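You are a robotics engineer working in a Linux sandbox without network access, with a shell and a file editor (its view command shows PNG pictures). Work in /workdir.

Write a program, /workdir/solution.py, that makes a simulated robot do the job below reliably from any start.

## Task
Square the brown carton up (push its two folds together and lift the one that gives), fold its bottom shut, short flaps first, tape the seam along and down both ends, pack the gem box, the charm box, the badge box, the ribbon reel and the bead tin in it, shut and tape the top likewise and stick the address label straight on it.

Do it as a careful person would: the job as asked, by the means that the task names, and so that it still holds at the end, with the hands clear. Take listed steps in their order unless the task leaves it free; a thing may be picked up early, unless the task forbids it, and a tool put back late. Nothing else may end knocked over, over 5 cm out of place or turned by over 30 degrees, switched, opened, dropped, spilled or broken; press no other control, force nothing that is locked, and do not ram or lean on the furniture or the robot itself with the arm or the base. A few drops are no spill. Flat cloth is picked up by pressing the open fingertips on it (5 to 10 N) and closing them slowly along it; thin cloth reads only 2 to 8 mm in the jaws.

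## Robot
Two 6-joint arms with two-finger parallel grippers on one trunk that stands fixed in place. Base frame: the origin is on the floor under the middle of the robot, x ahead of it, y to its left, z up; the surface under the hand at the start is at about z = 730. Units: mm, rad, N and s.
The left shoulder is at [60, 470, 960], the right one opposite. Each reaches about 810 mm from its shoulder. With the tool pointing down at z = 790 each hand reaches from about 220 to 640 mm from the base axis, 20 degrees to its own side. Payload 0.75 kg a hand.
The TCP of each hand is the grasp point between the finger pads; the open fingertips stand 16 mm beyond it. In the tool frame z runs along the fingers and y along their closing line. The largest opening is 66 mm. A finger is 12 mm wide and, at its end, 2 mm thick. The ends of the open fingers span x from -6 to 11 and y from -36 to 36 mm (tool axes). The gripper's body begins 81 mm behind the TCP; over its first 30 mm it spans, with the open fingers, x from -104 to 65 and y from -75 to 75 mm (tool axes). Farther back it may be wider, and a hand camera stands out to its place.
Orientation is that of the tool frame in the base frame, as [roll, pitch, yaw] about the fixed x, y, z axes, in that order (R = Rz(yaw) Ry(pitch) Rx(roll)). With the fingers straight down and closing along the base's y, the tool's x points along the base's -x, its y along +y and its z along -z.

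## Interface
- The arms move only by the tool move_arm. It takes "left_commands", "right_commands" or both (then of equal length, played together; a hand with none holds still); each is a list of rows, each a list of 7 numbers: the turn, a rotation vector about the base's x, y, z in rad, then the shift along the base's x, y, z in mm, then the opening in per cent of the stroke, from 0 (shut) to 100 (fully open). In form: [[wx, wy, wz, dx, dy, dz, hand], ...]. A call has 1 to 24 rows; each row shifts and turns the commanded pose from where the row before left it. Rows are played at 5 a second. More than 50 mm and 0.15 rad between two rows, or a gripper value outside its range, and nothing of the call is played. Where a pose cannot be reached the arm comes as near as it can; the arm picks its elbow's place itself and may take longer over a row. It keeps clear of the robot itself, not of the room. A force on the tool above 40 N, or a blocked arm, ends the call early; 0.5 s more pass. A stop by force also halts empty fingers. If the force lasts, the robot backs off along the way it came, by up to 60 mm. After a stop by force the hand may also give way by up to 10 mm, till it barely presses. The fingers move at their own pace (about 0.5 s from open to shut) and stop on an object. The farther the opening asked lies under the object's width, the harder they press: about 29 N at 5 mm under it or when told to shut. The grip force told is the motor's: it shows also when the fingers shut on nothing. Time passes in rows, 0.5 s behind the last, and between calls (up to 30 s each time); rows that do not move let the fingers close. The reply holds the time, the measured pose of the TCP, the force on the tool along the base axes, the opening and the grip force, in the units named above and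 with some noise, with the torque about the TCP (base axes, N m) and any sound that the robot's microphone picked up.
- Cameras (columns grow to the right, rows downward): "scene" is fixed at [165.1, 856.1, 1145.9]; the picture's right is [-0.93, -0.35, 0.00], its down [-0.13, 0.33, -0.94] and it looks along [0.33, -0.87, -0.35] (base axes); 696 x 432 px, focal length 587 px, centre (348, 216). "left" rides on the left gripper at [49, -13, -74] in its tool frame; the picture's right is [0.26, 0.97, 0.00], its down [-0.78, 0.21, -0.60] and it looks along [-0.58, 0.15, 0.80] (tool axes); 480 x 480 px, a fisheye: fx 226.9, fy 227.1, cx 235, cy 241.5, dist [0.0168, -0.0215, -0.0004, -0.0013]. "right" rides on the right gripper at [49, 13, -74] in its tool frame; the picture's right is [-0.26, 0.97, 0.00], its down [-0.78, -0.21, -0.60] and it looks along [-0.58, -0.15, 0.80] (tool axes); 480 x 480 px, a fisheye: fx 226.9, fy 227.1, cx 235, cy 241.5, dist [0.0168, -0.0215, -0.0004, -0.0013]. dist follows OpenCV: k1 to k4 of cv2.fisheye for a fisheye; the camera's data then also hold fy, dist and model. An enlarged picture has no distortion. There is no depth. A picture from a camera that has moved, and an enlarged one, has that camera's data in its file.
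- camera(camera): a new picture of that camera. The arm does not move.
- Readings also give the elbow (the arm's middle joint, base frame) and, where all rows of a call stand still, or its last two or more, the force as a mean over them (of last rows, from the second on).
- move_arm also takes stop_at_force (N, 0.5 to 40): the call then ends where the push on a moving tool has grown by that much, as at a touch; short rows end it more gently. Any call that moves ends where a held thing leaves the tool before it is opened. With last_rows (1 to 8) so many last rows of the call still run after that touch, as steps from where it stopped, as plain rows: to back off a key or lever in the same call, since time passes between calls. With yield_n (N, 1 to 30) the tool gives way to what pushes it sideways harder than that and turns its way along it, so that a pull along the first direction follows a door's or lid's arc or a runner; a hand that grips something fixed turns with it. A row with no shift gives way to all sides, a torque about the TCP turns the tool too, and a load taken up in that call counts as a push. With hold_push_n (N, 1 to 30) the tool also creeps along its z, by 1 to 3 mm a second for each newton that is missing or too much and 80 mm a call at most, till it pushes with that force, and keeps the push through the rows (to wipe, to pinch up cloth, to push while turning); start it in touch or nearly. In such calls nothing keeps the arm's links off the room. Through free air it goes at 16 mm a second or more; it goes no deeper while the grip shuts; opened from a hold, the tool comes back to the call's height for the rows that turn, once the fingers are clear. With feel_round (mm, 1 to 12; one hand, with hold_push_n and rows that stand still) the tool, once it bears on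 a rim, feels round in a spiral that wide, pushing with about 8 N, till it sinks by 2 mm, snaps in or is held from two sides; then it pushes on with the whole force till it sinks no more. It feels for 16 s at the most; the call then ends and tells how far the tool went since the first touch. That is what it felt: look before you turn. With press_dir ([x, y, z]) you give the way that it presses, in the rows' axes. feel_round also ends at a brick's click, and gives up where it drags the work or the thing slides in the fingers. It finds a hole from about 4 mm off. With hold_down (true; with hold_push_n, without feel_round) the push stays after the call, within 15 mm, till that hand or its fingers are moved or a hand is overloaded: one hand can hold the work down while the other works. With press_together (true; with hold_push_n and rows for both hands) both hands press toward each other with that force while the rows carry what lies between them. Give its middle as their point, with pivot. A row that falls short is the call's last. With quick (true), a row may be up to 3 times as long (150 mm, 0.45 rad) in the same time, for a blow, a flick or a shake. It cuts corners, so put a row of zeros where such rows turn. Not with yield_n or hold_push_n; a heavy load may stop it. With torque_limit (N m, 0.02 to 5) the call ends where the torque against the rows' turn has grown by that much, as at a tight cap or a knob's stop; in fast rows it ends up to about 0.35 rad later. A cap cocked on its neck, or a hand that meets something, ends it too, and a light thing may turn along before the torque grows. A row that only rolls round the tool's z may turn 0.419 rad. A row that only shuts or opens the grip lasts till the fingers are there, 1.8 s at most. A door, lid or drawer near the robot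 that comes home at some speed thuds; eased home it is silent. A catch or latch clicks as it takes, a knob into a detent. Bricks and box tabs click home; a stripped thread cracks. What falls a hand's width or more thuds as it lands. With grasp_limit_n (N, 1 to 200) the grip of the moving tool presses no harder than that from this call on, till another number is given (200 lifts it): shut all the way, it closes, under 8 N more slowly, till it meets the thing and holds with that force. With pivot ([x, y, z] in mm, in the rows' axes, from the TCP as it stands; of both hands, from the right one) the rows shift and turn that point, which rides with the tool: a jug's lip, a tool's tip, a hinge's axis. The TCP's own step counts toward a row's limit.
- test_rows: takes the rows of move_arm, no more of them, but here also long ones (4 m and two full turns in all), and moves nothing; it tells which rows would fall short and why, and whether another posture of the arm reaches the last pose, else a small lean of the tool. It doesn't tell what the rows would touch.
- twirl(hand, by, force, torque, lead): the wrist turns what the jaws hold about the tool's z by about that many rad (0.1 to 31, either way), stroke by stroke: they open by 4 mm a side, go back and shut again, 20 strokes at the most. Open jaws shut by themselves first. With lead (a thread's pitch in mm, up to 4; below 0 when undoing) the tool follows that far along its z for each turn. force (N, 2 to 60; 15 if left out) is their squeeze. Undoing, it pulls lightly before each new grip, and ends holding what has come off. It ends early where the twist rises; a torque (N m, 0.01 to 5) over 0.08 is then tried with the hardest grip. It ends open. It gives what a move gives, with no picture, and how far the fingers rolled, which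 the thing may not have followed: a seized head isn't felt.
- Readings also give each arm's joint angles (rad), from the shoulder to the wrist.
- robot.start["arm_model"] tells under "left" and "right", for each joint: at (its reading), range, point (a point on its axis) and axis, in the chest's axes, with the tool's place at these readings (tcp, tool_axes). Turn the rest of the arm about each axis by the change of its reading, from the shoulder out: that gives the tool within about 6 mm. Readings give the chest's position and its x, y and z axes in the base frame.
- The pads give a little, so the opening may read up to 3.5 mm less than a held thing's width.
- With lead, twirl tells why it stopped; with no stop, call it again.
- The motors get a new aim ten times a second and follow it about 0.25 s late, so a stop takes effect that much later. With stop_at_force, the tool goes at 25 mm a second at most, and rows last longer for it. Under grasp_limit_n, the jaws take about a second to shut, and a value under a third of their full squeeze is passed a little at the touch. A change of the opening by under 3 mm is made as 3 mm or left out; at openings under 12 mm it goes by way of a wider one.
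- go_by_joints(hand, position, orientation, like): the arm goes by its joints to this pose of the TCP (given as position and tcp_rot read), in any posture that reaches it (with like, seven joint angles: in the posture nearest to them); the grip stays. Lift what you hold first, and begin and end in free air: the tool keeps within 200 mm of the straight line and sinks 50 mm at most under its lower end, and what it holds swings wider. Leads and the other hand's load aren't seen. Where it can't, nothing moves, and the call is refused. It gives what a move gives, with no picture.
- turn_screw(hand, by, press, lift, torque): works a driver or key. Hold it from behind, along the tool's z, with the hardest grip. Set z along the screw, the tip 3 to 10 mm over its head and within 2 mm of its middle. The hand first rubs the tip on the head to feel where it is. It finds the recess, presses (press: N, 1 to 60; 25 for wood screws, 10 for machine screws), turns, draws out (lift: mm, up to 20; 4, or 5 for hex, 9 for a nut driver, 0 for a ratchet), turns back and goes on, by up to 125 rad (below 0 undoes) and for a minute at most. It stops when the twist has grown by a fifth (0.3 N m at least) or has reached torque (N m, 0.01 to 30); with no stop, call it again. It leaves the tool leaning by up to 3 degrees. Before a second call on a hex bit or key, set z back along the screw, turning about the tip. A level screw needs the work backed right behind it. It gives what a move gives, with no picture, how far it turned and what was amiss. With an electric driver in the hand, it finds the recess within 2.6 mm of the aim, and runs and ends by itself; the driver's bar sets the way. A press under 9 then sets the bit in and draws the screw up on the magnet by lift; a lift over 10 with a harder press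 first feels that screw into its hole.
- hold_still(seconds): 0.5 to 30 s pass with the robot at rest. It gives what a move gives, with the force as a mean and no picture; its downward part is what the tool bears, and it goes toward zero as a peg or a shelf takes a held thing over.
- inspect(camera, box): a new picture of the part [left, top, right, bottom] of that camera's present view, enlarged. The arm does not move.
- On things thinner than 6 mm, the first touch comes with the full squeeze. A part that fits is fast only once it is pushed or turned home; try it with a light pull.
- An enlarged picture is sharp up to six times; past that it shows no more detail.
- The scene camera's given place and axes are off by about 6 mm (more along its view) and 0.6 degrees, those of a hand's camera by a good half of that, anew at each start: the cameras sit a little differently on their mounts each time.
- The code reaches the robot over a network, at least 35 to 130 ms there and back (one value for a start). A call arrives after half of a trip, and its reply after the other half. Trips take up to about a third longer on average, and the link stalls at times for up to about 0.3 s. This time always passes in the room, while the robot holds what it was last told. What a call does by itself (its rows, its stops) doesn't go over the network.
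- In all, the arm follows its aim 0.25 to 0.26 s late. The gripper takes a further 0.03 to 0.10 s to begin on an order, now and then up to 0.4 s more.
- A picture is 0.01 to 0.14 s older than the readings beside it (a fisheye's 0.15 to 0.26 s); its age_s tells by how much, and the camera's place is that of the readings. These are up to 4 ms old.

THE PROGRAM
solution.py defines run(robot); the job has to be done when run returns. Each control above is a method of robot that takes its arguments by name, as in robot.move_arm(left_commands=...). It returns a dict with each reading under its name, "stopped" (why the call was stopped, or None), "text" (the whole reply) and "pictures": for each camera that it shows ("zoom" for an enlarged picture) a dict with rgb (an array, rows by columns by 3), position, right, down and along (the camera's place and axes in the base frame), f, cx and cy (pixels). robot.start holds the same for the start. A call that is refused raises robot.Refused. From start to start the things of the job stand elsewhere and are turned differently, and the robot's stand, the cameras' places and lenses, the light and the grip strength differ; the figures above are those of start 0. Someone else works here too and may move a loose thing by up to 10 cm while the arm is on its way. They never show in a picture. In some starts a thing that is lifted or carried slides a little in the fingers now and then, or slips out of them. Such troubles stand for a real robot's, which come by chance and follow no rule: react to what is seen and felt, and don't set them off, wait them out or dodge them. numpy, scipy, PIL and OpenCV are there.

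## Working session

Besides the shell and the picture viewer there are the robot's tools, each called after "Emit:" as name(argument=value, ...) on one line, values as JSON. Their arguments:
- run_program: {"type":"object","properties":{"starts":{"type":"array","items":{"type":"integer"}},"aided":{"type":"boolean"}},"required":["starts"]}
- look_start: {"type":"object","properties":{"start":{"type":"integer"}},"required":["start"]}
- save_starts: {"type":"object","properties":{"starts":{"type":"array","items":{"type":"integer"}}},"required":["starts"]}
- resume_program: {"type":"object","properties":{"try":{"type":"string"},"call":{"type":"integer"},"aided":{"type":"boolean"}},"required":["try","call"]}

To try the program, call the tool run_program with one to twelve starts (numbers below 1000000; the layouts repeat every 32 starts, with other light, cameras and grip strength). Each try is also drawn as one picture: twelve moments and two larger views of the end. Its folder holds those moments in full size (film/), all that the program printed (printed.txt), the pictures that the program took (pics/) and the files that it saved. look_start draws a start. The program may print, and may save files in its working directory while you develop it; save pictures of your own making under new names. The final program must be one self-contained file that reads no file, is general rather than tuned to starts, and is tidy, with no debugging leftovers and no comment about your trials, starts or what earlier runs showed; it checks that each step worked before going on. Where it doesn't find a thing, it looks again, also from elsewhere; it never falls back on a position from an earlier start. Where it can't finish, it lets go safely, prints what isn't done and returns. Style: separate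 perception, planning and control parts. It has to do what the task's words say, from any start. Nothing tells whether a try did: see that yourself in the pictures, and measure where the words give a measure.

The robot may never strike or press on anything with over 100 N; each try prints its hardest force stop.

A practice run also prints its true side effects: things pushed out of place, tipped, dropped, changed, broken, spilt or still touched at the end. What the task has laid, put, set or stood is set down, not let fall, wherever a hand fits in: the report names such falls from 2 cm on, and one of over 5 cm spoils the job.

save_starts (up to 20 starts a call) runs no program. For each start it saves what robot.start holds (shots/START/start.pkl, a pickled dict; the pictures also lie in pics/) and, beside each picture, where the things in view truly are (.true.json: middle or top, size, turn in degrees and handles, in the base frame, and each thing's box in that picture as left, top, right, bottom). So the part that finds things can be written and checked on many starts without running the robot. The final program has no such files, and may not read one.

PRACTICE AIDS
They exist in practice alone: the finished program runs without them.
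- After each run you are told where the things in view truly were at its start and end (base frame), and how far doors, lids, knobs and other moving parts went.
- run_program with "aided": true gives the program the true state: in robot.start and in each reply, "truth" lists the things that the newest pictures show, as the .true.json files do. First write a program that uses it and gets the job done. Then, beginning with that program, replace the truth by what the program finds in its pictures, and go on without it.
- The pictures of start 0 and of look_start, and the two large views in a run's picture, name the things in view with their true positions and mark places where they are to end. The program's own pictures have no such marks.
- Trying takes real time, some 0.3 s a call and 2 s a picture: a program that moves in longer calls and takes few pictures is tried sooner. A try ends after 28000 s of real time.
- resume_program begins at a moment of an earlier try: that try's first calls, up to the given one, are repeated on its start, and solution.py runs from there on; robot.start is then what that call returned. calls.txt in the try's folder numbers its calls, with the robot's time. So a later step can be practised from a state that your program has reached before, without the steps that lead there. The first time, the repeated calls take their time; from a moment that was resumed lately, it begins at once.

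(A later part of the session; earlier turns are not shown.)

Emit:
run_program(starts=[36,34,42,52,63,37,40,53,54,58], aided=true)

```text
start 36: the program ran to its end; ended at 673 s after 361 calls; force stops 0; side effects: none; picture: runs/094_start36/film.png
truly, at the start (base frame, mm): brown carton middle [427.0, 111.0, 732.0], turned -94.0 degrees; gem box middle [463.0, 371.0, 744.0], turned 110.0 degrees; brown carton inside top [387.0, 113.0, 808.0], turned -94.0 degrees; charm box middle [310.0, 347.0, 745.0], turned -115.0 degrees; badge box middle [704.0, 374.0, 742.0], turned 48.0 degrees; ribbon reel middle [297.0, 439.0, 744.0], turned 98.0 degrees; bead tin middle [558.0, 297.0, 743.0], turned 119.0 degrees; address label middle [407.0, -413.0, 805.0], turned -87.0 degrees; brown carton back bottom flap middle [333.0, -34.0, 741.0], turned to 0.0 degrees (shut 90.0, open 0.0); brown carton left bottom flap middle [349.0, 151.0, 738.0], turned to 0.0 degrees (shut 90.0, open 0.0); brown carton back wall middle [417.0, -39.0, 741.0], turned to 178.0 degrees (shut 90.0, open 0.0); brown carton left wall middle [429.0, 146.0, 738.0], turned to 2.0 degrees (shut 90.0, open 0.0); brown carton front bottom flap middle [343.0, 116.0, 732.0], turned to 0.0 degrees (shut 90.0, open 0.0); brown carton left top flap middle [509.0, 140.0, 738.0], turned to 0.0 degrees (shut 90.0, open 0.0); brown carton back top flap middle [501.0, -44.0, 741.0], turned to 0.0 degrees (shut 90.0, open 0.0); brown carton front top flap middle [510.0, 105.0, 732.0], turned to 0.0 degrees (shut 90.0, open 0.0)
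truly, at the end (base frame, mm): brown carton middle [391.0, 37.0, 851.0], turned 154.0 degrees; gem box middle [463.0, 371.0, 744.0], turned 110.0 degrees; brown carton inside top [357.0, -32.0, 891.0], turned 154.0 degrees; charm box middle [310.0, 347.0, 745.0], turned -115.0 degrees; badge box middle [704.0, 374.0, 742.0], turned 48.0 degrees; ribbon reel middle [297.0, 439.0, 744.0], turned 98.0 degrees; bead tin middle [558.0, 298.0, 743.0], turned 119.0 degrees; address label middle [407.0, -413.0, 805.0], turned -87.0 degrees; brown carton left bottom flap middle [426.0, -67.0, 893.0], turned to 90.0 degrees (shut 90.0, open 0.0); brown carton back bottom flap middle [346.0, -70.0, 897.0], turned to 90.0 degrees (shut 90.0, open 0.0); brown carton left wall middle [461.0, -82.0, 851.0], turned to 92.3 degrees (shut 90.0, open 0.0); label feeder middle [433.0, -412.0, 767.0], turned -87.0 degrees; brown carton back wall middle [329.0, -104.0, 851.0], turned to 87.7 degrees (shut 90.0, open 0.0)
truly, parts that move: brown carton back bottom flap turns from 90 (shut) to 0 (open) degrees: 0 at the start, -1.5 to 90.4 on the way, 90 at the end; brown carton left bottom flap turns from 90 (shut) to 0 (open) degrees: 0 at the start, 0 to 156.2 on the way, 90 at the end; brown carton back wall turns from 90 (shut) to 0 (open) degrees: 178 at the start, 45.1 to 178 on the way, 87.7 at the end; brown carton left wall turns from 90 (shut) to 0 (open) degrees: 2 at the start, 2 to 94.9 on the way, 92.3 at the end; brown carton front bottom flap turns from 90 (shut) to 0 (open) degrees: 0 at the start, -1.6 to 90.4 on the way, 90.3 at the end; brown carton left top flap turns from 90 (shut) to 0 (open) degrees: 0 at the start, 0 to 0 on the way, 0 at the end; brown carton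 back top flap turns from 90 (shut) to 0 (open) degrees: 0 at the start, -0.6 to 5.2 on the way, 1.8 at the end; brown carton front top flap turns from 90 (shut) to 0 (open) degrees: 0 at the start, -2.2 to 0.8 on the way, -0.2 at the end
== survey 85 (cpu 15) [425 113  -3   2]
   table 732.8 E 239 gun [ 451.2 -228.4] label [ 411.4 -412.3    3.8] shares [ 7.5  9.2  9.   8.5 10.   9.3  8.7  9.1]
== square 143 (cpu 4) [474 148  -5  91]
spot [375 -30 156  58  23  27  53  44  30  73  60  60  21  35]
== stand 165 (cpu 5) [362 -18 156  90]
   short [4.9 3.  1.2] [-7.6  2.7  0.7]
   gun 0.93 [ 5.7 -1.2 -5. ]
   tape + + + + + + + + + + + + + + + + 103 125 123 124 121
   tape + + + + + + + + + + + + + + + + 112 135 134 135 134
== tape 286 (cpu 3) [359 -31 155  92]
turn [328.5 -46.2] -77.52
   [288] STOP left hand out of reach, approached as far as the arm can: row 1 (row 1: the arm would meet the robot's body; short by 4.0 mm and 0 <turn_over:2281 lead_carton:2041 go:1754>
   [293] STOP left hand out of reach, approached as far as the arm can: row 1 (row 1: the arm would meet the robot's body; short by 14.0 mm and  <turn_over:2281 lead_carton:2044>
a move ended early; backing off
     at [293] turn_over:2281 lead_carton:2044 move:1651
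turn [328.4 -46.2] -77.49
   [318] STOP left hand out of reach, approached as far as the arm can: row 2 (row 2: the arm would meet the robot's body; short by 8.0 mm and 0 <turn_over:2281 lead_carton:2041 go:1754>
a move ended early; backing off
     at [318] turn_over:2281 lead_carton:2041 fly:1765 go:1754 swing:1716
turn [328.5 -46.2] -79.3
   [333] STOP left hand out of reach, approached as far as the arm can: row 2 (row 2: the arm would meet the robot's body; short by 10.0 mm and  <turn_over:2281 lead_carton:2041 go:1754>
a move ended early; backing off
     at [333] turn_over:2281 lead_carton:2041 fly:1765 go:1754 swing:1716
turn [328.8 -46.2] -78.27
   [348] STOP left hand out of reach, approached as far as the arm can: row 2 (row 2: the arm would meet the robot's body; short by 4.0 mm and 0 <turn_over:2281 lead_carton:2041 go:1754>
   [353] STOP left hand out of reach, approached as far as the arm can: row 1 (row 1: the arm would meet the robot's body; short by 15.0 mm and  <turn_over:2281 lead_carton:2044>
a move ended early; backing off
     at [353] turn_over:2281 lead_carton:2044 move:1651
FAILED Stuck('a move ended early')

start 34: the program ran to its end; ended at 1155 s after 701 calls; force stops 0; side effects: none; picture: runs/094_start34/film.png
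truly, at the start (base frame, mm): brown carton middle [437.0, 45.0, 732.0], turned -86.0 degrees; gem box middle [398.0, 228.0, 744.0], turned -85.0 degrees; brown carton inside top [398.0, 42.0, 808.0], turned -86.0 degrees; charm box middle [423.0, 451.0, 745.0], turned 91.0 degrees; badge box middle [495.0, 272.0, 742.0], turned -82.0 degrees; ribbon reel middle [557.0, 412.0, 744.0], turned -83.0 degrees; bead tin middle [686.0, 324.0, 743.0], turned -31.0 degrees; address label middle [604.0, -438.0, 805.0], turned -82.0 degrees; brown carton front bottom flap middle [354.0, 39.0, 732.0], turned to 0.0 degrees (shut 90.0, open 0.0); brown carton left bottom flap middle [355.0, 74.0, 738.0], turned to 0.0 degrees (shut 90.0, open 0.0); brown carton back bottom flap middle [365.0, -111.0, 741.0], turned to 0.0 degrees (shut 90.0, open 0.0); brown carton left wall middle [435.0, 80.0, 738.0], turned to 2.0 degrees (shut 90.0, open 0.0); brown carton back wall middle [448.0, -105.0, 741.0], turned to 178.0 degrees (shut 90.0, open 0.0); brown carton left top flap middle [515.0, 85.0, 738.0], turned to 0.0 degrees (shut 90.0, open 0.0); brown carton front top flap middle [521.0, 51.0, 732.0], turned to 0.0 degrees (shut 90.0, open 0.0); brown carton back top flap middle [532.0, -99.0, 741.0], turned to 0.0 degrees (shut 90.0, open 0.0)
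truly, at the end (base frame, mm): brown carton middle [478.0, -20.0, 777.0], turned -29.0 degrees; address label middle [426.0, -116.0, 825.0], turned 62.0 degrees; brown carton back top flap middle [417.0, -118.0, 823.0], turned to 90.3 degrees (shut 90.0, open 0.0); brown carton left top flap middle [373.0, -52.0, 819.0], turned to 90.0 degrees (shut 90.0, open 0.0); brown carton back wall middle [399.0, -152.0, 777.0], turned to 87.7 degrees (shut 90.0, open 0.0); brown carton left wall middle [340.0, -32.0, 777.0], turned to 92.3 degrees (shut 90.0, open 0.0); brown carton front top flap middle [460.0, -54.0, 823.0], turned to 90.2 degrees (shut 90.0, open 0.0); red tape gun middle [506.0, -285.0, 759.0], turned 2.0 degrees; label feeder middle [629.0, -434.0, 767.0], turned -82.0 degrees
truly, parts that move: brown carton front bottom flap turns from 90 (shut) to 0 (open) degrees: 0 at the start, -1.9 to 90.4 on the way, 90 at the end; brown carton left bottom flap turns from 90 (shut) to 0 (open) degrees: 0 at the start, 0 to 154.3 on the way, 89.7 at the end; brown carton back bottom flap turns from 90 (shut) to 0 (open) degrees: 0 at the start, -1.6 to 90.4 on the way, 90 at the end; brown carton left wall turns from 90 (shut) to 0 (open) degrees: 2 at the start, 2 to 135 on the way, 92.3 at the end; brown carton back wall turns from 90 (shut) to 0 (open) degrees: 178 at the start, 45 to 178 on the way, 87.7 at the end; brown carton left top flap turns from 90 (shut) to 0 (open) degrees: 0 at the start, 0 to 154.1 on the way, 90 at the end; brown carton front top flap turns from 90 (shut) to 0 (open) degrees: 0 at the start, -1.9 to 90.4 on the way, 90.2 at the end; brown carton back top flap turns from 90 (shut) to 0 (open) degrees: 0 at the start, -0.8 to 90.5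 on the way, 90.3 at the end
== survey 85 (cpu 14) [440  45   4   2]
   table 730.9 E 293 gun [ 503.  -280.6] label [ 608.  -438.1    8.3] shares [ 9.7  9.5  9.5  8.8  9.9 10.   8.7  9.6]
== square 142 (cpu 3) [491  57   2  91]
spot [425 -75 148  54  34  29  41  32  35  54  58  59  40  36]
== stand 163 (cpu 3) [429 -74 147  91]
   short [3.6 3.5 1.3] [-10.4   3.7   1.4]
   [174] STOP stopped in row 3 (left hand): the held thing left the tool <shut_carton:2265 fold_short_flaps:2107>
   gun 0.94 [ 18.9  -2.  -22.3]
   tape + + + + + + + + + + + + ? + + + + 126 119 118 112
   tape + + + + + + + + + + + + ? + + + + 134 129 132 128
== tape 284 (cpu 3) [431 -87 145  93]
turn [420.8 -41.6] 12.56
== turn 316 (cpu 3) [419 -41  60  88]
spot [390  60 158  42  27  26  72  20]
== pack 509 (cpu 8) [393  56 156  87]
spot [425 -60 148  54  45  23  40  33  47  33  28  65]
   short [ 5.2  5.  -2. ] [-6.7  1.9  0.7]
   gun 0.94 [ 11.3  -1.  -15.9]
   tape + + + + + + + + + + + + + + + 129 133
== tape2 649 (cpu 4) [430 -70 149  88]
label -20.0 25.0 1 18.74
   label [-1.9 -1.1 -0.7 15.7] 0.87
   label on top [-3.6 33.3  0.3]
== label 701 (cpu 1) [442 -86 151  88]

start 42: the program ran to its end; ended at 1155 s after 678 calls; force stops 1, the hardest at 40 N; side effects: none; picture: runs/094_start42/film.png
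truly, at the start (base frame, mm): brown carton middle [441.0, 167.0, 732.0], turned -91.0 degrees; gem box middle [373.0, 451.0, 744.0], turned 99.0 degrees; brown carton inside top [401.0, 168.0, 808.0], turned -91.0 degrees; charm box middle [493.0, 551.0, 745.0], turned -12.0 degrees; badge box middle [591.0, 493.0, 742.0], turned -174.0 degrees; ribbon reel middle [337.0, 330.0, 744.0], turned -76.0 degrees; bead tin middle [476.0, 433.0, 743.0], turned -14.0 degrees; address label middle [505.0, -348.0, 805.0], turned -72.0 degrees; brown carton back bottom flap middle [353.0, 19.0, 741.0], turned to 0.0 degrees (shut 90.0, open 0.0); brown carton back wall middle [437.0, 17.0, 741.0], turned to 178.0 degrees (shut 90.0, open 0.0); brown carton front bottom flap middle [357.0, 169.0, 732.0], turned to 0.0 degrees (shut 90.0, open 0.0); brown carton left bottom flap middle [362.0, 204.0, 738.0], turned to 0.0 degrees (shut 90.0, open 0.0); brown carton back top flap middle [521.0, 15.0, 741.0], turned to 0.0 degrees (shut 90.0, open 0.0); brown carton left wall middle [442.0, 202.0, 738.0], turned to 2.0 degrees (shut 90.0, open 0.0); red tape gun middle [449.0, -181.0, 759.0], turned 2.0 degrees; brown carton front top flap middle [524.0, 165.0, 732.0], turned to 0.0 degrees (shut 90.0, open 0.0)
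truly, at the end (base frame, mm): brown carton middle [384.0, -38.0, 778.0], turned 157.0 degrees; gem box middle [456.0, 37.0, 751.0], turned 68.0 degrees; badge box middle [403.0, 10.0, 777.0], turned 67.0 degrees; bead tin middle [438.0, 69.0, 777.0], turned 78.0 degrees; address label middle [505.0, -348.0, 805.0], turned -72.0 degrees; label feeder middle [530.0, -340.0, 767.0], turned -72.0 degrees; brown carton back top flap middle [450.0, 100.0, 861.0], turned to 0.5 degrees (shut 90.0, open 0.0)
truly, parts that move: brown carton back bottom flap turns from 90 (shut) to 0 (open) degrees: 0 at the start, -2.5 to 90.5 on the way, 89.9 at the end; brown carton back wall turns from 90 (shut) to 0 (open) degrees: 178 at the start, 46.7 to 178 on the way, 87.6 at the end; brown carton front bottom flap turns from 90 (shut) to 0 (open) degrees: 0 at the start, -1.6 to 90.5 on the way, 90 at the end; brown carton left bottom flap turns from 90 (shut) to 0 (open) degrees: 0 at the start, 0 to 158 on the way, 89.7 at the end; brown carton back top flap turns from 90 (shut) to 0 (open) degrees: 0 at the start, -1.8 to 1 on the way, 0.5 at the end; brown carton left wall turns from 90 (shut) to 0 (open) degrees: 2 at the start, 2 to 96.1 on the way, 92.4 at the end; brown carton front top flap turns from 90 (shut) to 0 (open) degrees: 0 at the start, -1.3 to 27.9 on the way, 12.4 at the end; brown carton left top flap turns from 90 (shut) to 0 (open) degrees: 0 at the start, 0 to 134.8 on the way, 77.4 at the end
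== survey 85 (cpu 14) [449 168  -1   2]
   table 727.1 E 249 gun [ 459.3 -179.6] label [ 514.  -346.9   18. ] shares [9.6 9.5 8.1 9.4 9.7 9.5 9.  9.8]
== square 142 (cpu 4) [482 167  -6  88]
spot [365 -15 156  38  11  17  20  34  30  67  57  57  14  30]
== stand 164 (cpu 9) [364 -11 157  85]
   short [5.1 4.9 1.1] [-8.9  3.1  0.9]
   [175] STOP stopped in row 3 (left hand): the held thing left the tool <shut_carton:2265 fold_short_flaps:2107>
   gun 0.96 [-4.3 -0.7  4.8]
   tape + + + + + + + + + + + + + + + + + 141 139 139 134
== tape 284 (cpu 7) [352  -6 147  92]
turn [381.6  38.8] 6.98
== turn 315 (cpu 9) [383  37  48  89]
spot [390  45 135  86  53  26  59]
the charm box is not where it was; backing off
     at [371] pack_item:2347 take_item:2292 update:1850
== pack 522 (cpu 5) [393  48 135  87]
spot [465 -90 148 138   0  19  13  14  13  37  35  36]
   short [3.8 4.9 0.4] [-1.   0.2  1.4]
   [583] STOP stopped in row 2 (left hand): the held thing left the tool <shut_carton:2265 fold_short_flaps:2107>
spot [425  30 156  98  23  10  65  32  44  65]
   [617] STOP stopped in row 4 (right hand): the force on the tool passed its limit at 40 N (the readings are from after the stop) <shut_carton:2268 fold_long_flaps:2144>
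a move ended early; backing off
     at [617] shut_carton:2268 fold_long_flaps:2144 move:1651
spot [425  30 156  98  23  10  65  32  44  65]
the right hand cannot reach its place; backing off
     at [648] shut_carton:2265 fold_short_flaps:2091 fly:1761
spot [425  30 156  98  23  10  65  32  44  65]
the right hand cannot reach its place; backing off
     at [660] shut_carton:2265 fold_short_flaps:2091 fly:1761
spot [425  30 156  98  23  10  65  32  44  65]
the right hand cannot reach its place; backing off
     at [674] shut_carton:2265 fold_short_flaps:2091 fly:1761
FAILED Stuck('the right hand cannot reach its place')

start 52: the program ran to its end; ended at 1479 s after 887 calls; force stops 0; side effects: none; picture: runs/094_start52/film.png
truly, at the start (base frame, mm): brown carton middle [497.0, 153.0, 732.0], turned -91.0 degrees; gem box middle [492.0, 360.0, 744.0], turned -70.0 degrees; brown carton inside top [457.0, 153.0, 808.0], turned -91.0 degrees; charm box middle [395.0, 319.0, 745.0], turned 142.0 degrees; badge box middle [442.0, 476.0, 742.0], turned 62.0 degrees; ribbon reel middle [616.0, 470.0, 744.0], turned 37.0 degrees; bead tin middle [610.0, 352.0, 743.0], turned -42.0 degrees; address label middle [619.0, -339.0, 805.0], turned -115.0 degrees; brown carton left bottom flap middle [417.0, 189.0, 738.0], turned to 0.0 degrees (shut 90.0, open 0.0); brown carton left wall middle [497.0, 188.0, 738.0], turned to 2.0 degrees (shut 90.0, open 0.0); brown carton front bottom flap middle [413.0, 154.0, 732.0], turned to 0.0 degrees (shut 90.0, open 0.0); brown carton left top flap middle [577.0, 187.0, 738.0], turned to 0.0 degrees (shut 90.0, open 0.0); brown carton back bottom flap middle [411.0, 4.0, 741.0], turned to 0.0 degrees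 (shut 90.0, open 0.0); brown carton front top flap middle [580.0, 152.0, 732.0], turned to 0.0 degrees (shut 90.0, open 0.0); brown carton back wall middle [495.0, 3.0, 741.0], turned to 178.0 degrees (shut 90.0, open 0.0); brown carton back top flap middle [579.0, 2.0, 741.0], turned to 0.0 degrees (shut 90.0, open 0.0)
truly, at the end (base frame, mm): brown carton middle [473.0, 19.0, 777.0], turned -22.0 degrees; address label middle [438.0, -85.0, 825.0], turned 68.0 degrees; brown carton back top flap middle [428.0, -88.0, 823.0], turned to 90.3 degrees (shut 90.0, open 0.0); brown carton left top flap middle [375.0, -25.0, 819.0], turned to 90.2 degrees (shut 90.0, open 0.0); brown carton back wall middle [414.0, -123.0, 777.0], turned to 89.3 degrees (shut 90.0, open 0.0); brown carton left wall middle [339.0, -11.0, 777.0], turned to 90.7 degrees (shut 90.0, open 0.0); brown carton front top flap middle [458.0, -17.0, 823.0], turned to 90.3 degrees (shut 90.0, open 0.0); red tape gun middle [576.0, -215.0, 759.0], turned 3.0 degrees; label feeder middle [643.0, -350.0, 767.0], turned -115.0 degrees
truly, parts that move: brown carton left bottom flap turns from 90 (shut) to 0 (open) degrees: 0 at the start, 0 to 151.1 on the way, 89.7 at the end; brown carton left wall turns from 90 (shut) to 0 (open) degrees: 2 at the start, 2 to 132.8 on the way, 90.7 at the end; brown carton front bottom flap turns from 90 (shut) to 0 (open) degrees: 0 at the start, -2.4 to 90.4 on the way, 90 at the end; brown carton left top flap turns from 90 (shut) to 0 (open) degrees: 0 at the start, 0 to 153.5 on the way, 90.2 at the end; brown carton back bottom flap turns from 90 (shut) to 0 (open) degrees: 0 at the start, -4.5 to 90.4 on the way, 90 at the end; brown carton front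 top flap turns from 90 (shut) to 0 (open) degrees: 0 at the start, 0 to 90.5 on the way, 90.3 at the end; brown carton back wall turns from 90 (shut) to 0 (open) degrees: 178 at the start, 47.2 to 178 on the way, 89.3 at the end; brown carton back top flap turns from 90 (shut) to 0 (open) degrees: 0 at the start, -1.8 to 90.5 on the way, 90.3 at the end
== survey 85 (cpu 15) [503 156   0   2]
   table 733.3 E 349 gun [ 557.  -177.8] label [ 627.2 -336.4  -24.9] shares [ 8.5  9.6  9.8  8.4 10.   9.3  9.5  9.6]
== square 127 (cpu 2) [508 155  -1  87]
spot [425 -30 152  -2  32  12 -12  66   1  55  67  87  58  43]
== stand 151 (cpu 13) [421 -26 153  84]
spot [425 -30 152  -2  32  12 -12  66   1  55  67  87  58  43]
   short [3.1 6.7 2.1] [-12.7   6.7   3.4]
spot [445 -15 148  18  36  10  13  36  69  80  52  36]
   gun 0.98 [ 2.1 -0.6  1.9]
   tape + + + + + + + + + + + + + + + + + 125 119 122 124
   tape + + + + + + + + + + + + + + + + + 125 119 122 124
== tape 282 (cpu 17) [448 -28 152  91]
turn [458.5  16.8] 6.24
== turn 314 (cpu 11) [458  17  50  90]
spot [435  60 128  31  65  22  47]
the bead tin is not where it was; backing off
     at [442] pack_item:2347 take_item:2292 update:1850
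== pack 528 (cpu 5) [437  59 127  88]
spot [435 -15 152   8  40  25  10  35   4  31  40  75]
   short [ 4.   3.  -1.5] [-7.6  3.1  1.2]
   [561] STOP stopped in row 3 (right hand): the held thing left the tool <shut_carton:2265 fold_short_flaps:2107>
   gun 0.98 [ 4.1 -0.6 -1.7]
   tape 64 + + + + + + + + + + + + + + 117 121
   tape 64 + + + + + + + + + + + + + + 117 121
   gun 0.97 [ 1.5 -0.9 -2.4]
   tape 72 + + + + + + + + + + + + + + 121 122
   tape 72 + + + + + + + + + + + + + + 121 122
   gun 0.97 [-0.2 -0.2 -0.9]
   tape 59 + + + + + + + + + + + + + + 115 118
   tape 59 + + + + + + + + + + + + + + 115 118
Not done well: the tape does not show all along the seam and down both ends
== tape2 835 (cpu 11) [439 -33 157  89]
label -30.0 35.0 1 9.95
   label [ 1.5 -0.8  0.3 17.1] 0.81
   label on top [-8.  31.7  0.2]
== label 887 (cpu 2) [450 -51 158  89]

start 63: the program ran to its end; ended at 709 s after 373 calls; force stops 0; side effects: none; picture: runs/094_start63/film.png
truly, at the start (base frame, mm): brown carton middle [411.0, 148.0, 732.0], turned -82.0 degrees; gem box middle [482.0, 330.0, 744.0], turned -179.0 degrees; brown carton inside top [371.0, 143.0, 808.0], turned -82.0 degrees; charm box middle [322.0, 341.0, 745.0], turned 3.0 degrees; badge box middle [573.0, 229.0, 742.0], turned 62.0 degrees; ribbon reel middle [480.0, 472.0, 744.0], turned 145.0 degrees; bead tin middle [320.0, 473.0, 743.0], turned 180.0 degrees; address label middle [471.0, -403.0, 805.0], turned -68.0 degrees; brown carton back bottom flap middle [347.0, -11.0, 741.0], turned to 0.0 degrees (shut 90.0, open 0.0); brown carton front bottom flap middle [327.0, 137.0, 732.0], turned to 0.0 degrees (shut 90.0, open 0.0); brown carton back wall middle [430.0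, 0.0, 741.0], turned to 178.0 degrees (shut 90.0, open 0.0); brown carton left bottom flap middle [327.0, 172.0, 738.0], turned to 0.0 degrees (shut 90.0, open 0.0); brown carton left wall middle [406.0, 183.0, 738.0], turned to 2.0 degrees (shut 90.0, open 0.0); brown carton back top flap middle [513.0, 11.0, 741.0], turned to 0.0 degrees (shut 90.0, open 0.0); brown carton front top flap middle [494.0, 159.0, 732.0], turned to 0.0 degrees (shut 90.0, open 0.0); brown carton left top flap middle [485.0, 193.0, 738.0], turned to 0.0 degrees (shut 90.0, open 0.0)
truly, at the end (base frame, mm): brown carton middle [375.0, 50.0, 851.0], turned 155.0 degrees; gem box middle [482.0, 330.0, 744.0], turned -179.0 degrees; brown carton inside top [342.0, -20.0, 891.0], turned 155.0 degrees; charm box middle [322.0, 341.0, 745.0], turned 3.0 degrees; badge box middle [631.0, 222.0, 742.0], turned 87.0 degrees; ribbon reel middle [480.0, 472.0, 744.0], turned 145.0 degrees; bead tin middle [320.0, 473.0, 743.0], turned 180.0 degrees; address label middle [470.0, -403.0, 805.0], turned -68.0 degrees; label feeder middle [494.0, -393.0, 767.0], turned -68.0 degrees; red tape gun middle [451.0, -232.0, 759.0], turned 1.0 degrees
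truly, parts that move: brown carton back bottom flap turns from 90 (shut) to 0 (open) degrees: 0 at the start, -1.6 to 90.4 on the way, 89.9 at the end; brown carton front bottom flap turns from 90 (shut) to 0 (open) degrees: 0 at the start, -0.8 to 90.4 on the way, 90.3 at the end; brown carton back wall turns from 90 (shut) to 0 (open) degrees: 178 at the start, 46.1 to 178 on the way, 87.7 at the end; brown carton left bottom flap turns from 90 (shut) to 0 (open) degrees: 0 at the start, 0 to 155.3 on the way, 90 at the end; brown carton left wall turns from 90 (shut) to 0 (open) degrees: 2 at the start, 2 to 131.7 on the way, 92.3 at the end; brown carton back top flap turns from 90 (shut) to 0 (open) degrees: 0 at the start, 0 to 3.7 on the way, 1.2 at the end; brown carton front top flap turns from 90 (shut) to 0 (open) degrees: 0 at the start, -2 to 0.5 on the way, 0.4 at the end; brown carton left top flap turns from 90 (shut) to 0 (open) degrees: 0 at the start, 0 to 0 on the way, -0 at the end
== survey 85 (cpu 14) [415 152   8   2]
   table 732.0 E 245 gun [ 455.1 -226.9] label [ 477.3 -399.2   22.1] shares [ 8.6  9.3  8.8  9.6 10.   8.3  9.4  9.8]
== square 137 (cpu 4) [484 156  -4  89]
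spot [375 -30 156  52  24  26  49  44  30  72  60  60  21  36]
== stand 160 (cpu 5) [378 -32 155  89]
   short [ 1.6  0.9 -0.5] [-7.5  3.8  1.2]
   [171] STOP stopped in row 1 (right hand): the held thing left the tool <shut_carton:2265 fold_short_flaps:2107>
   gun 0.94 [-3.4 -1.8  4.3]
   tape + + + + + + + + + + + + + + + + + 107 111 108 116
   tape + + + + + + + + + + + + + + + + + 131 122 129 127
== tape 285 (cpu 3) [384 -49 156  93]
turn [353.9 -63.7] -82.74
   [286] STOP left hand out of reach, approached as far as the arm can: row 23 (row 23: joint 4 at its end (1 is at the shoulder); short by 5.0  <turn_over:2281 lead_carton:2041 go:1754>
   [293] STOP left hand out of reach, approached as far as the arm can: row 1 (row 1: joint 4 at its end (1 is at the shoulder); short by 12.0 m <turn_over:2281 lead_carton:2045 settle:1667>
a move ended early; backing off
     at [293] turn_over:2281 lead_carton:2045 settle:1667
turn [354.1 -63.9] -83.02
   [318] STOP left hand out of reach, approached as far as the arm can: row 4 (row 4: joint 4 at its end (1 is at the shoulder); short by 41.0 m <turn_over:2281 lead_carton:2041 go:1754>
a move ended early; backing off
     at [318] turn_over:2281 lead_carton:2041 fly:1765 go:1754 swing:1716
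turn [354.4 -64.3] -82.33
   [339] STOP left hand out of reach, approached as far as the arm can: row 1 (row 1: joint 4 at its end (1 is at the shoulder); short by 6.0 mm <turn_over:2281 lead_carton:2045 settle:1667>
the left hand cannot reach its place; backing off
     at [343] turn_over:2281 lead_carton:2050 move:1643
turn [318.5 -34.8] -75.72
   [367] STOP left hand out of reach, approached as far as the arm can: row 3 (row 3: the arm would meet the robot's body; short by 36.0 mm and  <turn_over:2281 lead_carton:2041 go:1754>
a move ended early; backing off
     at [367] turn_over:2281 lead_carton:2041 fly:1765 go:1754 swing:1716
FAILED Stuck('a move ended early')

start 37: the program ran to its end; ended at 945 s after 511 calls; force stops 0; side effects: none; picture: runs/094_start37/film.png
truly, at the start (base frame, mm): brown carton middle [460.0, 130.0, 732.0], turned -90.0 degrees; gem box middle [390.0, 335.0, 744.0], turned -2.0 degrees; brown carton inside top [420.0, 130.0, 808.0], turned -90.0 degrees; charm box middle [377.0, 521.0, 745.0], turned -125.0 degrees; badge box middle [522.0, 406.0, 742.0], turned -9.0 degrees; ribbon reel middle [552.0, 277.0, 744.0], turned 14.0 degrees; bead tin middle [694.0, 366.0, 743.0], turned 143.0 degrees; address label middle [515.0, -390.0, 805.0], turned -90.0 degrees; brown carton back bottom flap middle [376.0, -20.0, 741.0], turned to 0.0 degrees (shut 90.0, open 0.0); brown carton back wall middle [460.0, -20.0, 741.0], turned to 178.0 degrees (shut 90.0, open 0.0); brown carton front bottom flap middle [376.0, 130.0, 732.0], turned to 0.0 degrees (shut 90.0, open 0.0); brown carton left bottom flap middle [380.0, 165.0, 738.0], turned to 0.0 degrees (shut 90.0, open 0.0); brown carton back top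 flap middle [544.0, -20.0, 741.0], turned to 0.0 degrees (shut 90.0, open 0.0); brown carton left wall middle [460.0, 165.0, 738.0], turned to 2.0 degrees (shut 90.0, open 0.0); brown carton front top flap middle [544.0, 130.0, 732.0], turned to 0.0 degrees (shut 90.0, open 0.0); brown carton left top flap middle [540.0, 165.0, 738.0], turned to 0.0 degrees (shut 90.0, open 0.0)
truly, at the end (base frame, mm): brown carton middle [363.0, -164.0, 851.0], turned -17.0 degrees; gem box middle [390.0, 335.0, 744.0], turned -2.0 degrees; brown carton inside top [386.0, -90.0, 891.0], turned -17.0 degrees; charm box middle [377.0, 521.0, 745.0], turned -125.0 degrees; badge box middle [522.0, 406.0, 742.0], turned -9.0 degrees; ribbon reel middle [552.0, 280.0, 744.0], turned 14.0 degrees; bead tin middle [694.0, 366.0, 743.0], turned 143.0 degrees; address label middle [515.0, -390.0, 805.0], turned -90.0 degrees; label feeder middle [541.0, -390.0, 767.0], turned -90.0 degrees; brown carton front bottom flap middle [374.0, -127.0, 897.0], turned to 90.2 degrees (shut 90.0, open 0.0); brown carton right bottom flap middle [456.0, -112.0, 893.0], turned to 90.9 degrees (shut 90.0, open 0.0); red tape gun middle [516.0, -257.0, 759.0], turned -2.0 degrees
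truly, parts that move: brown carton back bottom flap turns from 90 (shut) to 0 (open) degrees: 0 at the start, -1.8 to 90.6 on the way, 90.4 at the end; brown carton back wall turns from 90 (shut) to 0 (open) degrees: 178 at the start, 46.2 to 178 on the way, 89.8 at the end; brown carton front bottom flap turns from 90 (shut) to 0 (open) degrees: 0 at the start, -1.5 to 90.6 on the way, 90.2 at the end; brown carton left bottom flap turns from 90 (shut) to 0 (open) degrees: 0 at the start, 0 to 155.3 on the way, 91 at the end; brown carton back top flap turns from 90 (shut) to 0 (open) degrees: 0 at the start, -2.2 to 0.7 on the way, -0.4 at the end; brown carton left wall turns from 90 (shut) to 0 (open) degrees: 2 at the start, 2 to 131.8 on the way, 90.2 at the end; brown carton front top flap turns from 90 (shut) to 0 (open) degrees: 0 at the start, 0 to 4.8 on the way, 1.1 at the end; brown carton left top flap turns from 90 (shut) to 0 (open) degrees: 0 at the start, 0 to 0 on the way, -0 at the end
== survey 85 (cpu 15) [467 133   0   2]
   table 731.7 E 297 gun [ 506.4 -227.2] label [ 522.1 -387.     0.1] shares [ 9.5  9.3  9.4  9.6 10.   9.5  9.2  9.8]
== square 139 (cpu 3) [504 124  -4  89]
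spot [395 -60 156  20  27  35  20  57  32  72  63  66  26  20]
== stand 163 (cpu 5) [391 -56 158  84]
   short [4.  5.2 0.7] [-8.3  3.6  0.2]
   [172] STOP stopped in row 3 (right hand): the held thing left the tool <shut_carton:2265 fold_short_flaps:2107>
   gun 0.92 [ 4.7 -1.7 -0.3]
   tape + + + + + + + + + + + + + + + + + 103 100 100 102
   tape + + + + + + + + + + + + + + + + + 111 107 111 106
   gun 0.93 [ 3.2 -1.7 -1. ]
   tape + + + + + + + + + + + + + + + + + 104 97 100 97
   tape + + + + + + + + + + + + + + + + + 112 106 112 108
the tape gun is not where it was; backing off
     at [385] take_gun:2177 update:1850
   gun 0.9 [ 7.4 -2.3 -3.6]
   tape + + + + + + + + + + + + + + + + + 95 91 85 84
   tape + + + + + + + + + + + + + + + + + 102 95 101 99
Not done well: the tape does not show all along the seam and down both ends
== tape 461 (cpu 8) [391 -86 163  90]
turn [ 361.  -101.4] -36.73
   [463] STOP left hand out of reach, approached as far as the arm can: row 3 (row 3: the arm would meet the robot's body; short by 31.0 mm and  <turn_over:2281 lead_carton:2041 go:1754>
a move ended early; backing off
     at [463] turn_over:2281 lead_carton:2041 fly:1765 go:1754 swing:1716
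turn [ 359.9 -102.6] -35.94
   [477] STOP left hand out of reach, approached as far as the arm can: row 4 (row 4: the arm would meet the robot's body; short by 33.0 mm and  <turn_over:2281 lead_carton:2041 go:1754>
a move ended early; backing off
     at [477] turn_over:2281 lead_carton:2041 fly:1765 go:1754 swing:1716
turn [ 359.3 -102.6] -36.51
   [491] STOP left hand out of reach, approached as far as the arm can: row 4 (row 4: the arm would meet the robot's body; short by 37.0 mm and  <turn_over:2281 lead_carton:2041 go:1754>
a move ended early; backing off
     at [491] turn_over:2281 lead_carton:2041 fly:1765 go:1754 swing:1716
turn [ 359.  -102.2] -36.45
   [505] STOP left hand out of reach, approached as far as the arm can: row 4 (row 4: the arm would meet the robot's body; short by 36.0 mm and  <turn_over:2281 lead_carton:2041 go:1754>
a move ended early; backing off
     at [505] turn_over:2281 lead_carton:2041 fly:1765 go:1754 swing:1716
FAILED Stuck('a move ended early')

start 40: the program ran to its end; ended at 1139 s after 683 calls; force stops 0; side effects: none; picture: runs/094_start40/film.png
truly, at the start (base frame, mm): brown carton middle [453.0, 59.0, 732.0], turned -95.0 degrees; gem box middle [417.0, 300.0, 744.0], turned -100.0 degrees; brown carton inside top [414.0, 62.0, 808.0], turned -95.0 degrees; charm box middle [321.0, 249.0, 745.0], turned 93.0 degrees; badge box middle [635.0, 272.0, 742.0], turned 77.0 degrees; ribbon reel middle [516.0, 250.0, 744.0], turned 134.0 degrees; bead tin middle [650.0, 412.0, 743.0], turned 116.0 degrees; address label middle [438.0, -436.0, 805.0], turned -117.0 degrees; brown carton back bottom flap middle [356.0, -83.0, 741.0], turned to 0.0 degrees (shut 90.0, open 0.0); brown carton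 front bottom flap middle [369.0, 66.0, 732.0], turned to 0.0 degrees (shut 90.0, open 0.0); brown carton left bottom flap middle [377.0, 101.0, 738.0], turned to 0.0 degrees (shut 90.0, open 0.0); brown carton back wall middle [440.0, -90.0, 741.0], turned to 178.0 degrees (shut 90.0, open 0.0); brown carton left wall middle [456.0, 94.0, 738.0], turned to 2.0 degrees (shut 90.0, open 0.0); brown carton left top flap middle [536.0, 87.0, 738.0], turned to 0.0 degrees (shut 90.0, open 0.0); brown carton back top flap middle [523.0, -98.0, 741.0], turned to 0.0 degrees (shut 90.0, open 0.0); brown carton front top flap middle [536.0, 51.0, 732.0], turned to 0.0 degrees (shut 90.0, open 0.0)
truly, at the end (base frame, mm): brown carton middle [477.0, -24.0, 777.0], turned -31.0 degrees; address label middle [417.0, -118.0, 825.0], turned 59.0 degrees; brown carton left top flap middle [371.0, -52.0, 819.0], turned to 90.1 degrees (shut 90.0, open 0.0); brown carton back top flap middle [412.0, -120.0, 823.0], turned to 90.3 degrees (shut 90.0, open 0.0); brown carton back wall middle [392.0, -153.0, 777.0], turned to 87.7 degrees (shut 90.0, open 0.0); brown carton left wall middle [339.0, -31.0, 777.0], turned to 92.3 degrees (shut 90.0, open 0.0); brown carton front top flap middle [457.0, -57.0, 823.0], turned to 90.2 degrees (shut 90.0, open 0.0); brown carton right top flap middle [499.0, -125.0, 819.0], turned to 90.0 degrees (shut 90.0, open 0.0); red tape gun middle [507.0, -286.0, 759.0], turned 1.0 degrees; label feeder middle [462.0, -447.0, 767.0], turned -117.0 degrees
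truly, parts that move: brown carton back bottom flap turns from 90 (shut) to 0 (open) degrees: 0 at the start, -2.5 to 90.4 on the way, 90 at the end; brown carton front bottom flap turns from 90 (shut) to 0 (open) degrees: 0 at the start, -1.7 to 90.5 on the way, 90 at the end; brown carton left bottom flap turns from 90 (shut) to 0 (open) degrees: 0 at the start, 0 to 156.3 on the way, 89.7 at the end; brown carton back wall turns from 90 (shut) to 0 (open) degrees: 178 at the start, 45.8 to 178 on the way, 87.7 at the end; brown carton left wall turns from 90 (shut) to 0 (open) degrees: 2 at the start, 2 to 134.2 on the way, 92.3 at the end; brown carton left top flap turns from 90 (shut) to 0 (open) degrees: 0 at the start, 0 to 156.9 on the way, 90.1 at the end; brown carton back top flap turns from 90 (shut) to 0 (open) degrees: 0 at the start, -2.2 to 90.5 on the way, 90.3 at the end; brown carton front top flap turns from 90 (shut) to 0 (open) degrees: 0 at the start, 0 to 90.4 on the way, 90.2 at the end
== survey 85 (cpu 13) [455  63  -5   2]
   table 730.5 E 293 gun [ 504.1 -275.3] label [ 445.3 -431.2  -26.6] shares [ 9.5  9.5  9.9  9.3 10.   9.9  9.6  9.9]
== square 138 (cpu 4) [506  84  -6  89]
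spot [425 -75 148  54  30  29  38  32  35  54  57  59  40  36]
== stand 161 (cpu 1) [419 -71 149  83]
   short [2.9 4.7 1. ] [-9.4  4.1  1. ]
   [169] STOP stopped in row 1 (right hand): the held thing left the tool <shut_carton:2265 fold_short_flaps:2107>
   gun 0.92 [  8.7  -1.1 -13. ]
   tape + + + + + + + + + + + + + + + + + 132 128 130 129
== tape 273 (cpu 3) [417 -84 144  92]
turn [426.6 -39.2] 15.95
== turn 305 (cpu 2) [426 -38  60  89]
spot [420  75 135  72  34  32  60  20]
== pack 493 (cpu 6) [421  76 135  87]
spot [425 -60 148  54  40  22  40  33  47  33  28  65]
   short [ 3.   4.7 -0.1] [-6.9  2.9  0.7]
   [523] STOP stopped in row 3 (left hand): the held thing left the tool <shut_carton:2265 fold_short_flaps:2107>
   gun 0.92 [ 20.6   0.5 -27.4]
   tape + + + + + + + + + + + + + + + 136 140
== tape2 631 (cpu 4) [426 -70 148  87]
label -10.0 35.0 1 18.89
   label [-4.  -3.4 -0.7 13.5] 0.96
   label on top [-0.4 34.7  0.1]
== label 683 (cpu 1) [437 -84 150  88]

start 53: the program ran to its end; ended at 1345 s after 818 calls; force stops 0; side effects: none; picture: runs/094_start53/film.png
truly, at the start (base frame, mm): brown carton middle [363.0, 108.0, 732.0], turned -56.0 degrees; gem box middle [374.0, 385.0, 744.0], turned 98.0 degrees; brown carton inside top [330.0, 86.0, 808.0], turned -56.0 degrees; charm box middle [282.0, 503.0, 745.0], turned 77.0 degrees; badge box middle [478.0, 476.0, 742.0], turned 102.0 degrees; ribbon reel middle [571.0, 278.0, 744.0], turned 87.0 degrees; bead tin middle [614.0, 389.0, 743.0], turned -147.0 degrees; address label middle [393.0, -419.0, 805.0], turned -85.0 degrees; brown carton back bottom flap middle [379.0, -63.0, 741.0], turned to 0.0 degrees (shut 90.0, open 0.0); brown carton front bottom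 flap middle [294.0, 61.0, 732.0], turned to 0.0 degrees (shut 90.0, open 0.0); brown carton left bottom flap middle [277.0, 92.0, 738.0], turned to 0.0 degrees (shut 90.0, open 0.0); brown carton back wall middle [448.0, -16.0, 741.0], turned to 178.0 degrees (shut 90.0, open 0.0); brown carton left wall middle [343.0, 137.0, 738.0], turned to 2.0 degrees (shut 90.0, open 0.0); brown carton left top flap middle [409.0, 182.0, 738.0], turned to 0.0 degrees (shut 90.0, open 0.0); brown carton front top flap middle [432.0, 155.0, 732.0], turned to 0.0 degrees (shut 90.0, open 0.0); brown carton back top flap middle [517.0, 32.0, 741.0], turned to 0.0 degrees (shut 90.0, open 0.0)
truly, at the end (base frame, mm): brown carton middle [451.0, -144.0, 777.0], turned 161.0 degrees; address label middle [468.0, -102.0, 826.0], turned 69.0 degrees; brown carton right top flap middle [407.0, -49.0, 819.0], turned to 90.2 degrees (shut 90.0, open 0.0); brown carton front top flap middle [463.0, -108.0, 823.0], turned to 90.3 degrees (shut 90.0, open 0.0); brown carton right wall middle [371.0, -36.0, 777.0], turned to 90.5 degrees (shut 90.0, open 0.0); brown carton back top flap middle [490.0, -36.0, 823.0], turned to 90.2 degrees (shut 90.0, open 0.0); red tape gun middle [461.0, -239.0, 759.0], turned -2.0 degrees; brown carton back wall middle [502.0, 1.0, 777.0], turned to 89.5 degrees (shut 90.0, open 0.0); label feeder middle [419.0, -417.0, 767.0], turned -85.0 degrees; carton leaflet middle [739.0, -8.0, 863.0], turned -90.0 degrees
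truly, parts that move: brown carton back bottom flap turns from 90 (shut) to 0 (open) degrees: 0 at the start, -2.1 to 90.8 on the way, 90 at the end; brown carton front bottom flap turns from 90 (shut) to 0 (open) degrees: 0 at the start, -1.5 to 90.7 on the way, 90 at the end; brown carton left bottom flap turns from 90 (shut) to 0 (open) degrees: 0 at the start, 0 to 158.9 on the way, 89.7 at the end; brown carton back wall turns from 90 (shut) to 0 (open) degrees: 178 at the start, 46 to 178 on the way, 89.5 at the end; brown carton left wall turns from 90 (shut) to 0 (open) degrees: 2 at the start, 2 to 134 on the way, 90.5 at the end; brown carton left top flap turns from 90 (shut) to 0 (open) degrees: 0 at the start, 0 to 154.6 on the way, 90.1 at the end; brown carton front top flap turns from 90 (shut) to 0 (open) degrees: 0 at the start, 0 to 90.7 on the way, 90.3 at the end; brown carton back top flap turns from 90 (shut) to 0 (open) degrees: 0 at the start, -2.2 to 90.6 on the way, 90.2 at the end
== survey 85 (cpu 15) [367 106  34   2]
   table 729.1 E 243 gun [ 450.8 -233.1] label [ 392.6 -421.     4.5] shares [8.5 9.1 9.7 8.8 9.4 9.6 9.2 8. ]
== square 143 (cpu 4) [492 107 -10  90]
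spot [385 -30 156  64  24  32  59  53  23  69  61  62  24  35]
== stand 165 (cpu 3) [375 -26 157  84]
   short [6.  6.2 1.1] [-10.8   5.2  -0.4]
   [174] STOP stopped in row 2 (left hand): the held thing left the tool <shut_carton:2265 fold_short_flaps:2107>
   gun 0.94 [ 4.8  0.8 -5.4]
   tape + + + + + + + + + + + + + + + + + 116 117 120 121
   tape + + + + + + + + + + + + + + + + + 124 130 133 126
== tape 287 (cpu 3) [383 -34 154  91]
turn [412.8  10.6] 7.57
== turn 320 (cpu 9) [414  11  60  90]
spot [405  45 135 107  77  20  55  34]
the gem box is not where it was; backing off
     at [348] pack_item:2347 take_item:2292 update:1850
   in bead  False [0. 0. 0.] []
== pack 532 (cpu 5) [409  44 135  89]
spot [425 -30 152 104  13  19  60  27  21  35  35  70]
no clear way for the right hand; backing off
     at [551] shut_carton:2264 stand_for_shutting:2082 stand_at_best:2075 find_carton:1843 find:1831 look_at:1783 fly:1765 go:1754 route:1050
   short [ 3.9  4.4 -1.2] [-6.4  3.  -0.7]
   gun 0.93 [ 0.4  0.6 -0.6]
   tape + + + + + + + + + + + + + + + 110 119
   tape + + + + + + + + + + + + + + + 110 119
   gun 0.94 [-0.3  0.5  2.2]
   tape + + + + + + + + + + + + + + + 115 120
   tape + + + + + + + + + + + + + + + 115 120
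== tape2 766 (cpu 12) [455 -50 157  89]
label -50.0 35.0 1 1.44
   label [-3.  -0.4  1.4  9.9] 0.54
   label on top [-1.2 31.7 -2.2]
== label 818 (cpu 2) [480 -75 161  90]

start 54: the program ran to its end; ended at 623 s after 344 calls; force stops 0; side effects: none; picture: runs/094_start54/film.png
truly, at the start (base frame, mm): gem box middle [326.0, 370.0, 744.0], turned 60.0 degrees; brown carton inside top [440.0, 230.0, 808.0], turned -114.0 degrees; charm box middle [336.0, 481.0, 745.0], turned -43.0 degrees; badge box middle [578.0, 489.0, 742.0], turned 143.0 degrees; ribbon reel middle [434.0, 458.0, 744.0], turned -143.0 degrees; bead tin middle [612.0, 350.0, 743.0], turned 10.0 degrees; address label middle [502.0, -389.0, 805.0], turned -100.0 degrees; brown carton back bottom flap middle [339.0, 111.0, 741.0], turned to 0.0 degrees (shut 90.0, open 0.0); brown carton back wall middle [416.0, 77.0, 741.0], turned to 178.0 degrees (shut 90.0, open 0.0); brown carton back top flap middle [493.0, 43.0, 741.0], turned to 0.0 degrees (shut 90.0, open 0.0); brown carton left bottom flap middle [418.0, 278.0, 738.0], turned to 0.0 degrees (shut 90.0, open 0.0); brown carton front bottom flap middle [400.0, 248.0, 732.0], turned to 0.0 degrees (shut 90.0, open 0.0); brown carton left wall middle [491.0, 246.0, 738.0], turned to 2.0 degrees (shut 90.0, open 0.0); red tape gun middle [449.0, -231.0, 759.0], turned 2.0 degrees; brown carton front top flap middle [553.0, 180.0, 732.0], turned to 0.0 degrees (shut 90.0, open 0.0); brown carton left top flap middle [564.0, 214.0, 738.0], turned to 0.0 degrees (shut 90.0, open 0.0)
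truly, at the end (base frame, mm): brown carton middle [331.0, -118.0, 851.0], turned -25.0 degrees; gem box middle [326.0, 370.0, 744.0], turned 60.0 degrees; brown carton inside top [363.0, -48.0, 891.0], turned -25.0 degrees; charm box middle [336.0, 481.0, 745.0], turned -43.0 degrees; badge box middle [578.0, 489.0, 742.0], turned 143.0 degrees; ribbon reel middle [434.0, 458.0, 744.0], turned -143.0 degrees; bead tin middle [612.0, 350.0, 743.0], turned 10.0 degrees; address label middle [502.0, -389.0, 805.0], turned -100.0 degrees; label feeder middle [528.0, -393.0, 767.0], turned -100.0 degrees; brown carton front bottom flap middle [347.0, -83.0, 897.0], turned to 90.2 degrees (shut 90.0, open 0.0); red tape gun middle [452.0, -233.0, 759.0], turned 1.0 degrees
truly, parts that move: brown carton back bottom flap turns from 90 (shut) to 0 (open) degrees: 0 at the start, -2.5 to 90.5 on the way, 90.3 at the end; brown carton back wall turns from 90 (shut) to 0 (open) degrees: 178 at the start, 46 to 178 on the way, 88 at the end; brown carton back top flap turns from 90 (shut) to 0 (open) degrees: 0 at the start, -2.8 to 0.9 on the way, 0.9 at the end; brown carton left bottom flap turns from 90 (shut) to 0 (open) degrees: 0 at the start, 0 to 155.9 on the way, 90.1 at the end; brown carton front bottom flap turns from 90 (shut) to 0 (open) degrees: 0 at the start, -2 to 90.4 on the way, 90.2 at the end; brown carton left wall turns from 90 (shut) to 0 (open) degrees: 2 at the start, 2 to 96.3 on the way, 92 at the end; brown carton front top flap turns from 90 (shut) to 0 (open) degrees: 0 at the start, 0 to 4.2 on the way, 1.1 at the end; brown carton left top flap turns from 90 (shut) to 0 (open) degrees: 0 at the start, 0 to 0 on the way, -0 at the end
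== survey 85 (cpu 15) [482 221 -23   2]
   table 730.9 E 249 gun [ 460.4 -224.2] label [ 514.9 -382.    -8.7] shares [ 9.6  9.3  9.4  9.3 10.   9.5  9.5  9.9]
== square 142 (cpu 4) [483 167 -11  90]
spot [375 -30 156  48  25  25  45  44  30  71  59  60  21  29]
== stand 164 (cpu 3) [366 -27 157  83]
   short [4.1 5.2 1. ] [-8.4  1.6  0.3]
   [175] STOP stopped in row 2 (right hand): the held thing left the tool <shut_carton:2265 fold_short_flaps:2107>
   gun 0.86 [-3.6 -1.3  3.9]
   tape + + + + + + + + + + + + + + + + + 112 112 108 110
   tape + + + + + + + + + + + + + + + + + 123 122 125 121
== tape 291 (cpu 3) [369 -42 156  92]
turn [339. -57.] -72.32
   [293] STOP left hand out of reach, approached as far as the arm can: row 3 (row 3: the arm would meet the robot's body; short by 38.0 mm and  <turn_over:2281 lead_carton:2041 go:1754>
a move ended early; backing off
     at [293] turn_over:2281 lead_carton:2041 fly:1765 go:1754 swing:1716
turn [338.6 -57.8] -72.43
   [308] STOP left hand out of reach, approached as far as the arm can: row 4 (row 4: the arm would meet the robot's body; short by 38.0 mm and  <turn_over:2281 lead_carton:2041 go:1754>
a move ended early; backing off
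     at [308] turn_over:2281 lead_carton:2041 fly:1765 go:1754 swing:1716
turn [338.7 -57.8] -72.58
   [323] STOP left hand out of reach, approached as far as the arm can: row 4 (row 4: the arm would meet the robot's body; short by 38.0 mm and  <turn_over:2281 lead_carton:2041 go:1754>
a move ended early; backing off
     at [323] turn_over:2281 lead_carton:2041 fly:1765 go:1754 swing:1716
turn [338.8 -57.9] -72.16
   [338] STOP left hand out of reach, approached as far as the arm can: row 4 (row 4: the arm would meet the robot's body; short by 39.0 mm and  <turn_over:2281 lead_carton:2041 go:1754>
a move ended early; backing off
     at [338] turn_over:2281 lead_carton:2041 fly:1765 go:1754 swing:1716
FAILED Stuck('a move ended early')

start 58: the program ran to its end; ended at 1189 s after 716 calls; force stops 0; side effects: none; picture: runs/094_start58/film.png
truly, at the start (base frame, mm): brown carton middle [402.0, 189.0, 732.0], turned -74.0 degrees; gem box middle [371.0, 394.0, 744.0], turned 31.0 degrees; brown carton inside top [364.0, 179.0, 808.0], turned -74.0 degrees; charm box middle [478.0, 531.0, 745.0], turned 27.0 degrees; badge box middle [501.0, 394.0, 742.0], turned -144.0 degrees; ribbon reel middle [292.0, 517.0, 744.0], turned -20.0 degrees; bead tin middle [581.0, 527.0, 743.0], turned 2.0 degrees; address label middle [548.0, -354.0, 805.0], turned -65.0 degrees; brown carton back bottom flap middle [362.0, 22.0, 741.0], turned to 0.0 degrees (shut 90.0, open 0.0); brown carton back wall middle [442.0, 45.0, 741.0], turned to 178.0 degrees (shut 90.0, open 0.0); brown carton front bottom flap middle [321.0, 167.0, 732.0], turned to 0.0 degrees (shut 90.0, open 0.0); brown carton left wall middle [392.0, 223.0, 738.0], turned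 to 2.0 degrees (shut 90.0, open 0.0); brown carton left top flap middle [469.0, 245.0, 738.0], turned to 0.0 degrees (shut 90.0, open 0.0); brown carton left bottom flap middle [315.0, 201.0, 738.0], turned to 0.0 degrees (shut 90.0, open 0.0); red tape gun middle [449.0, -181.0, 759.0], turned 2.0 degrees; brown carton back top flap middle [523.0, 68.0, 741.0], turned to 0.0 degrees (shut 90.0, open 0.0)
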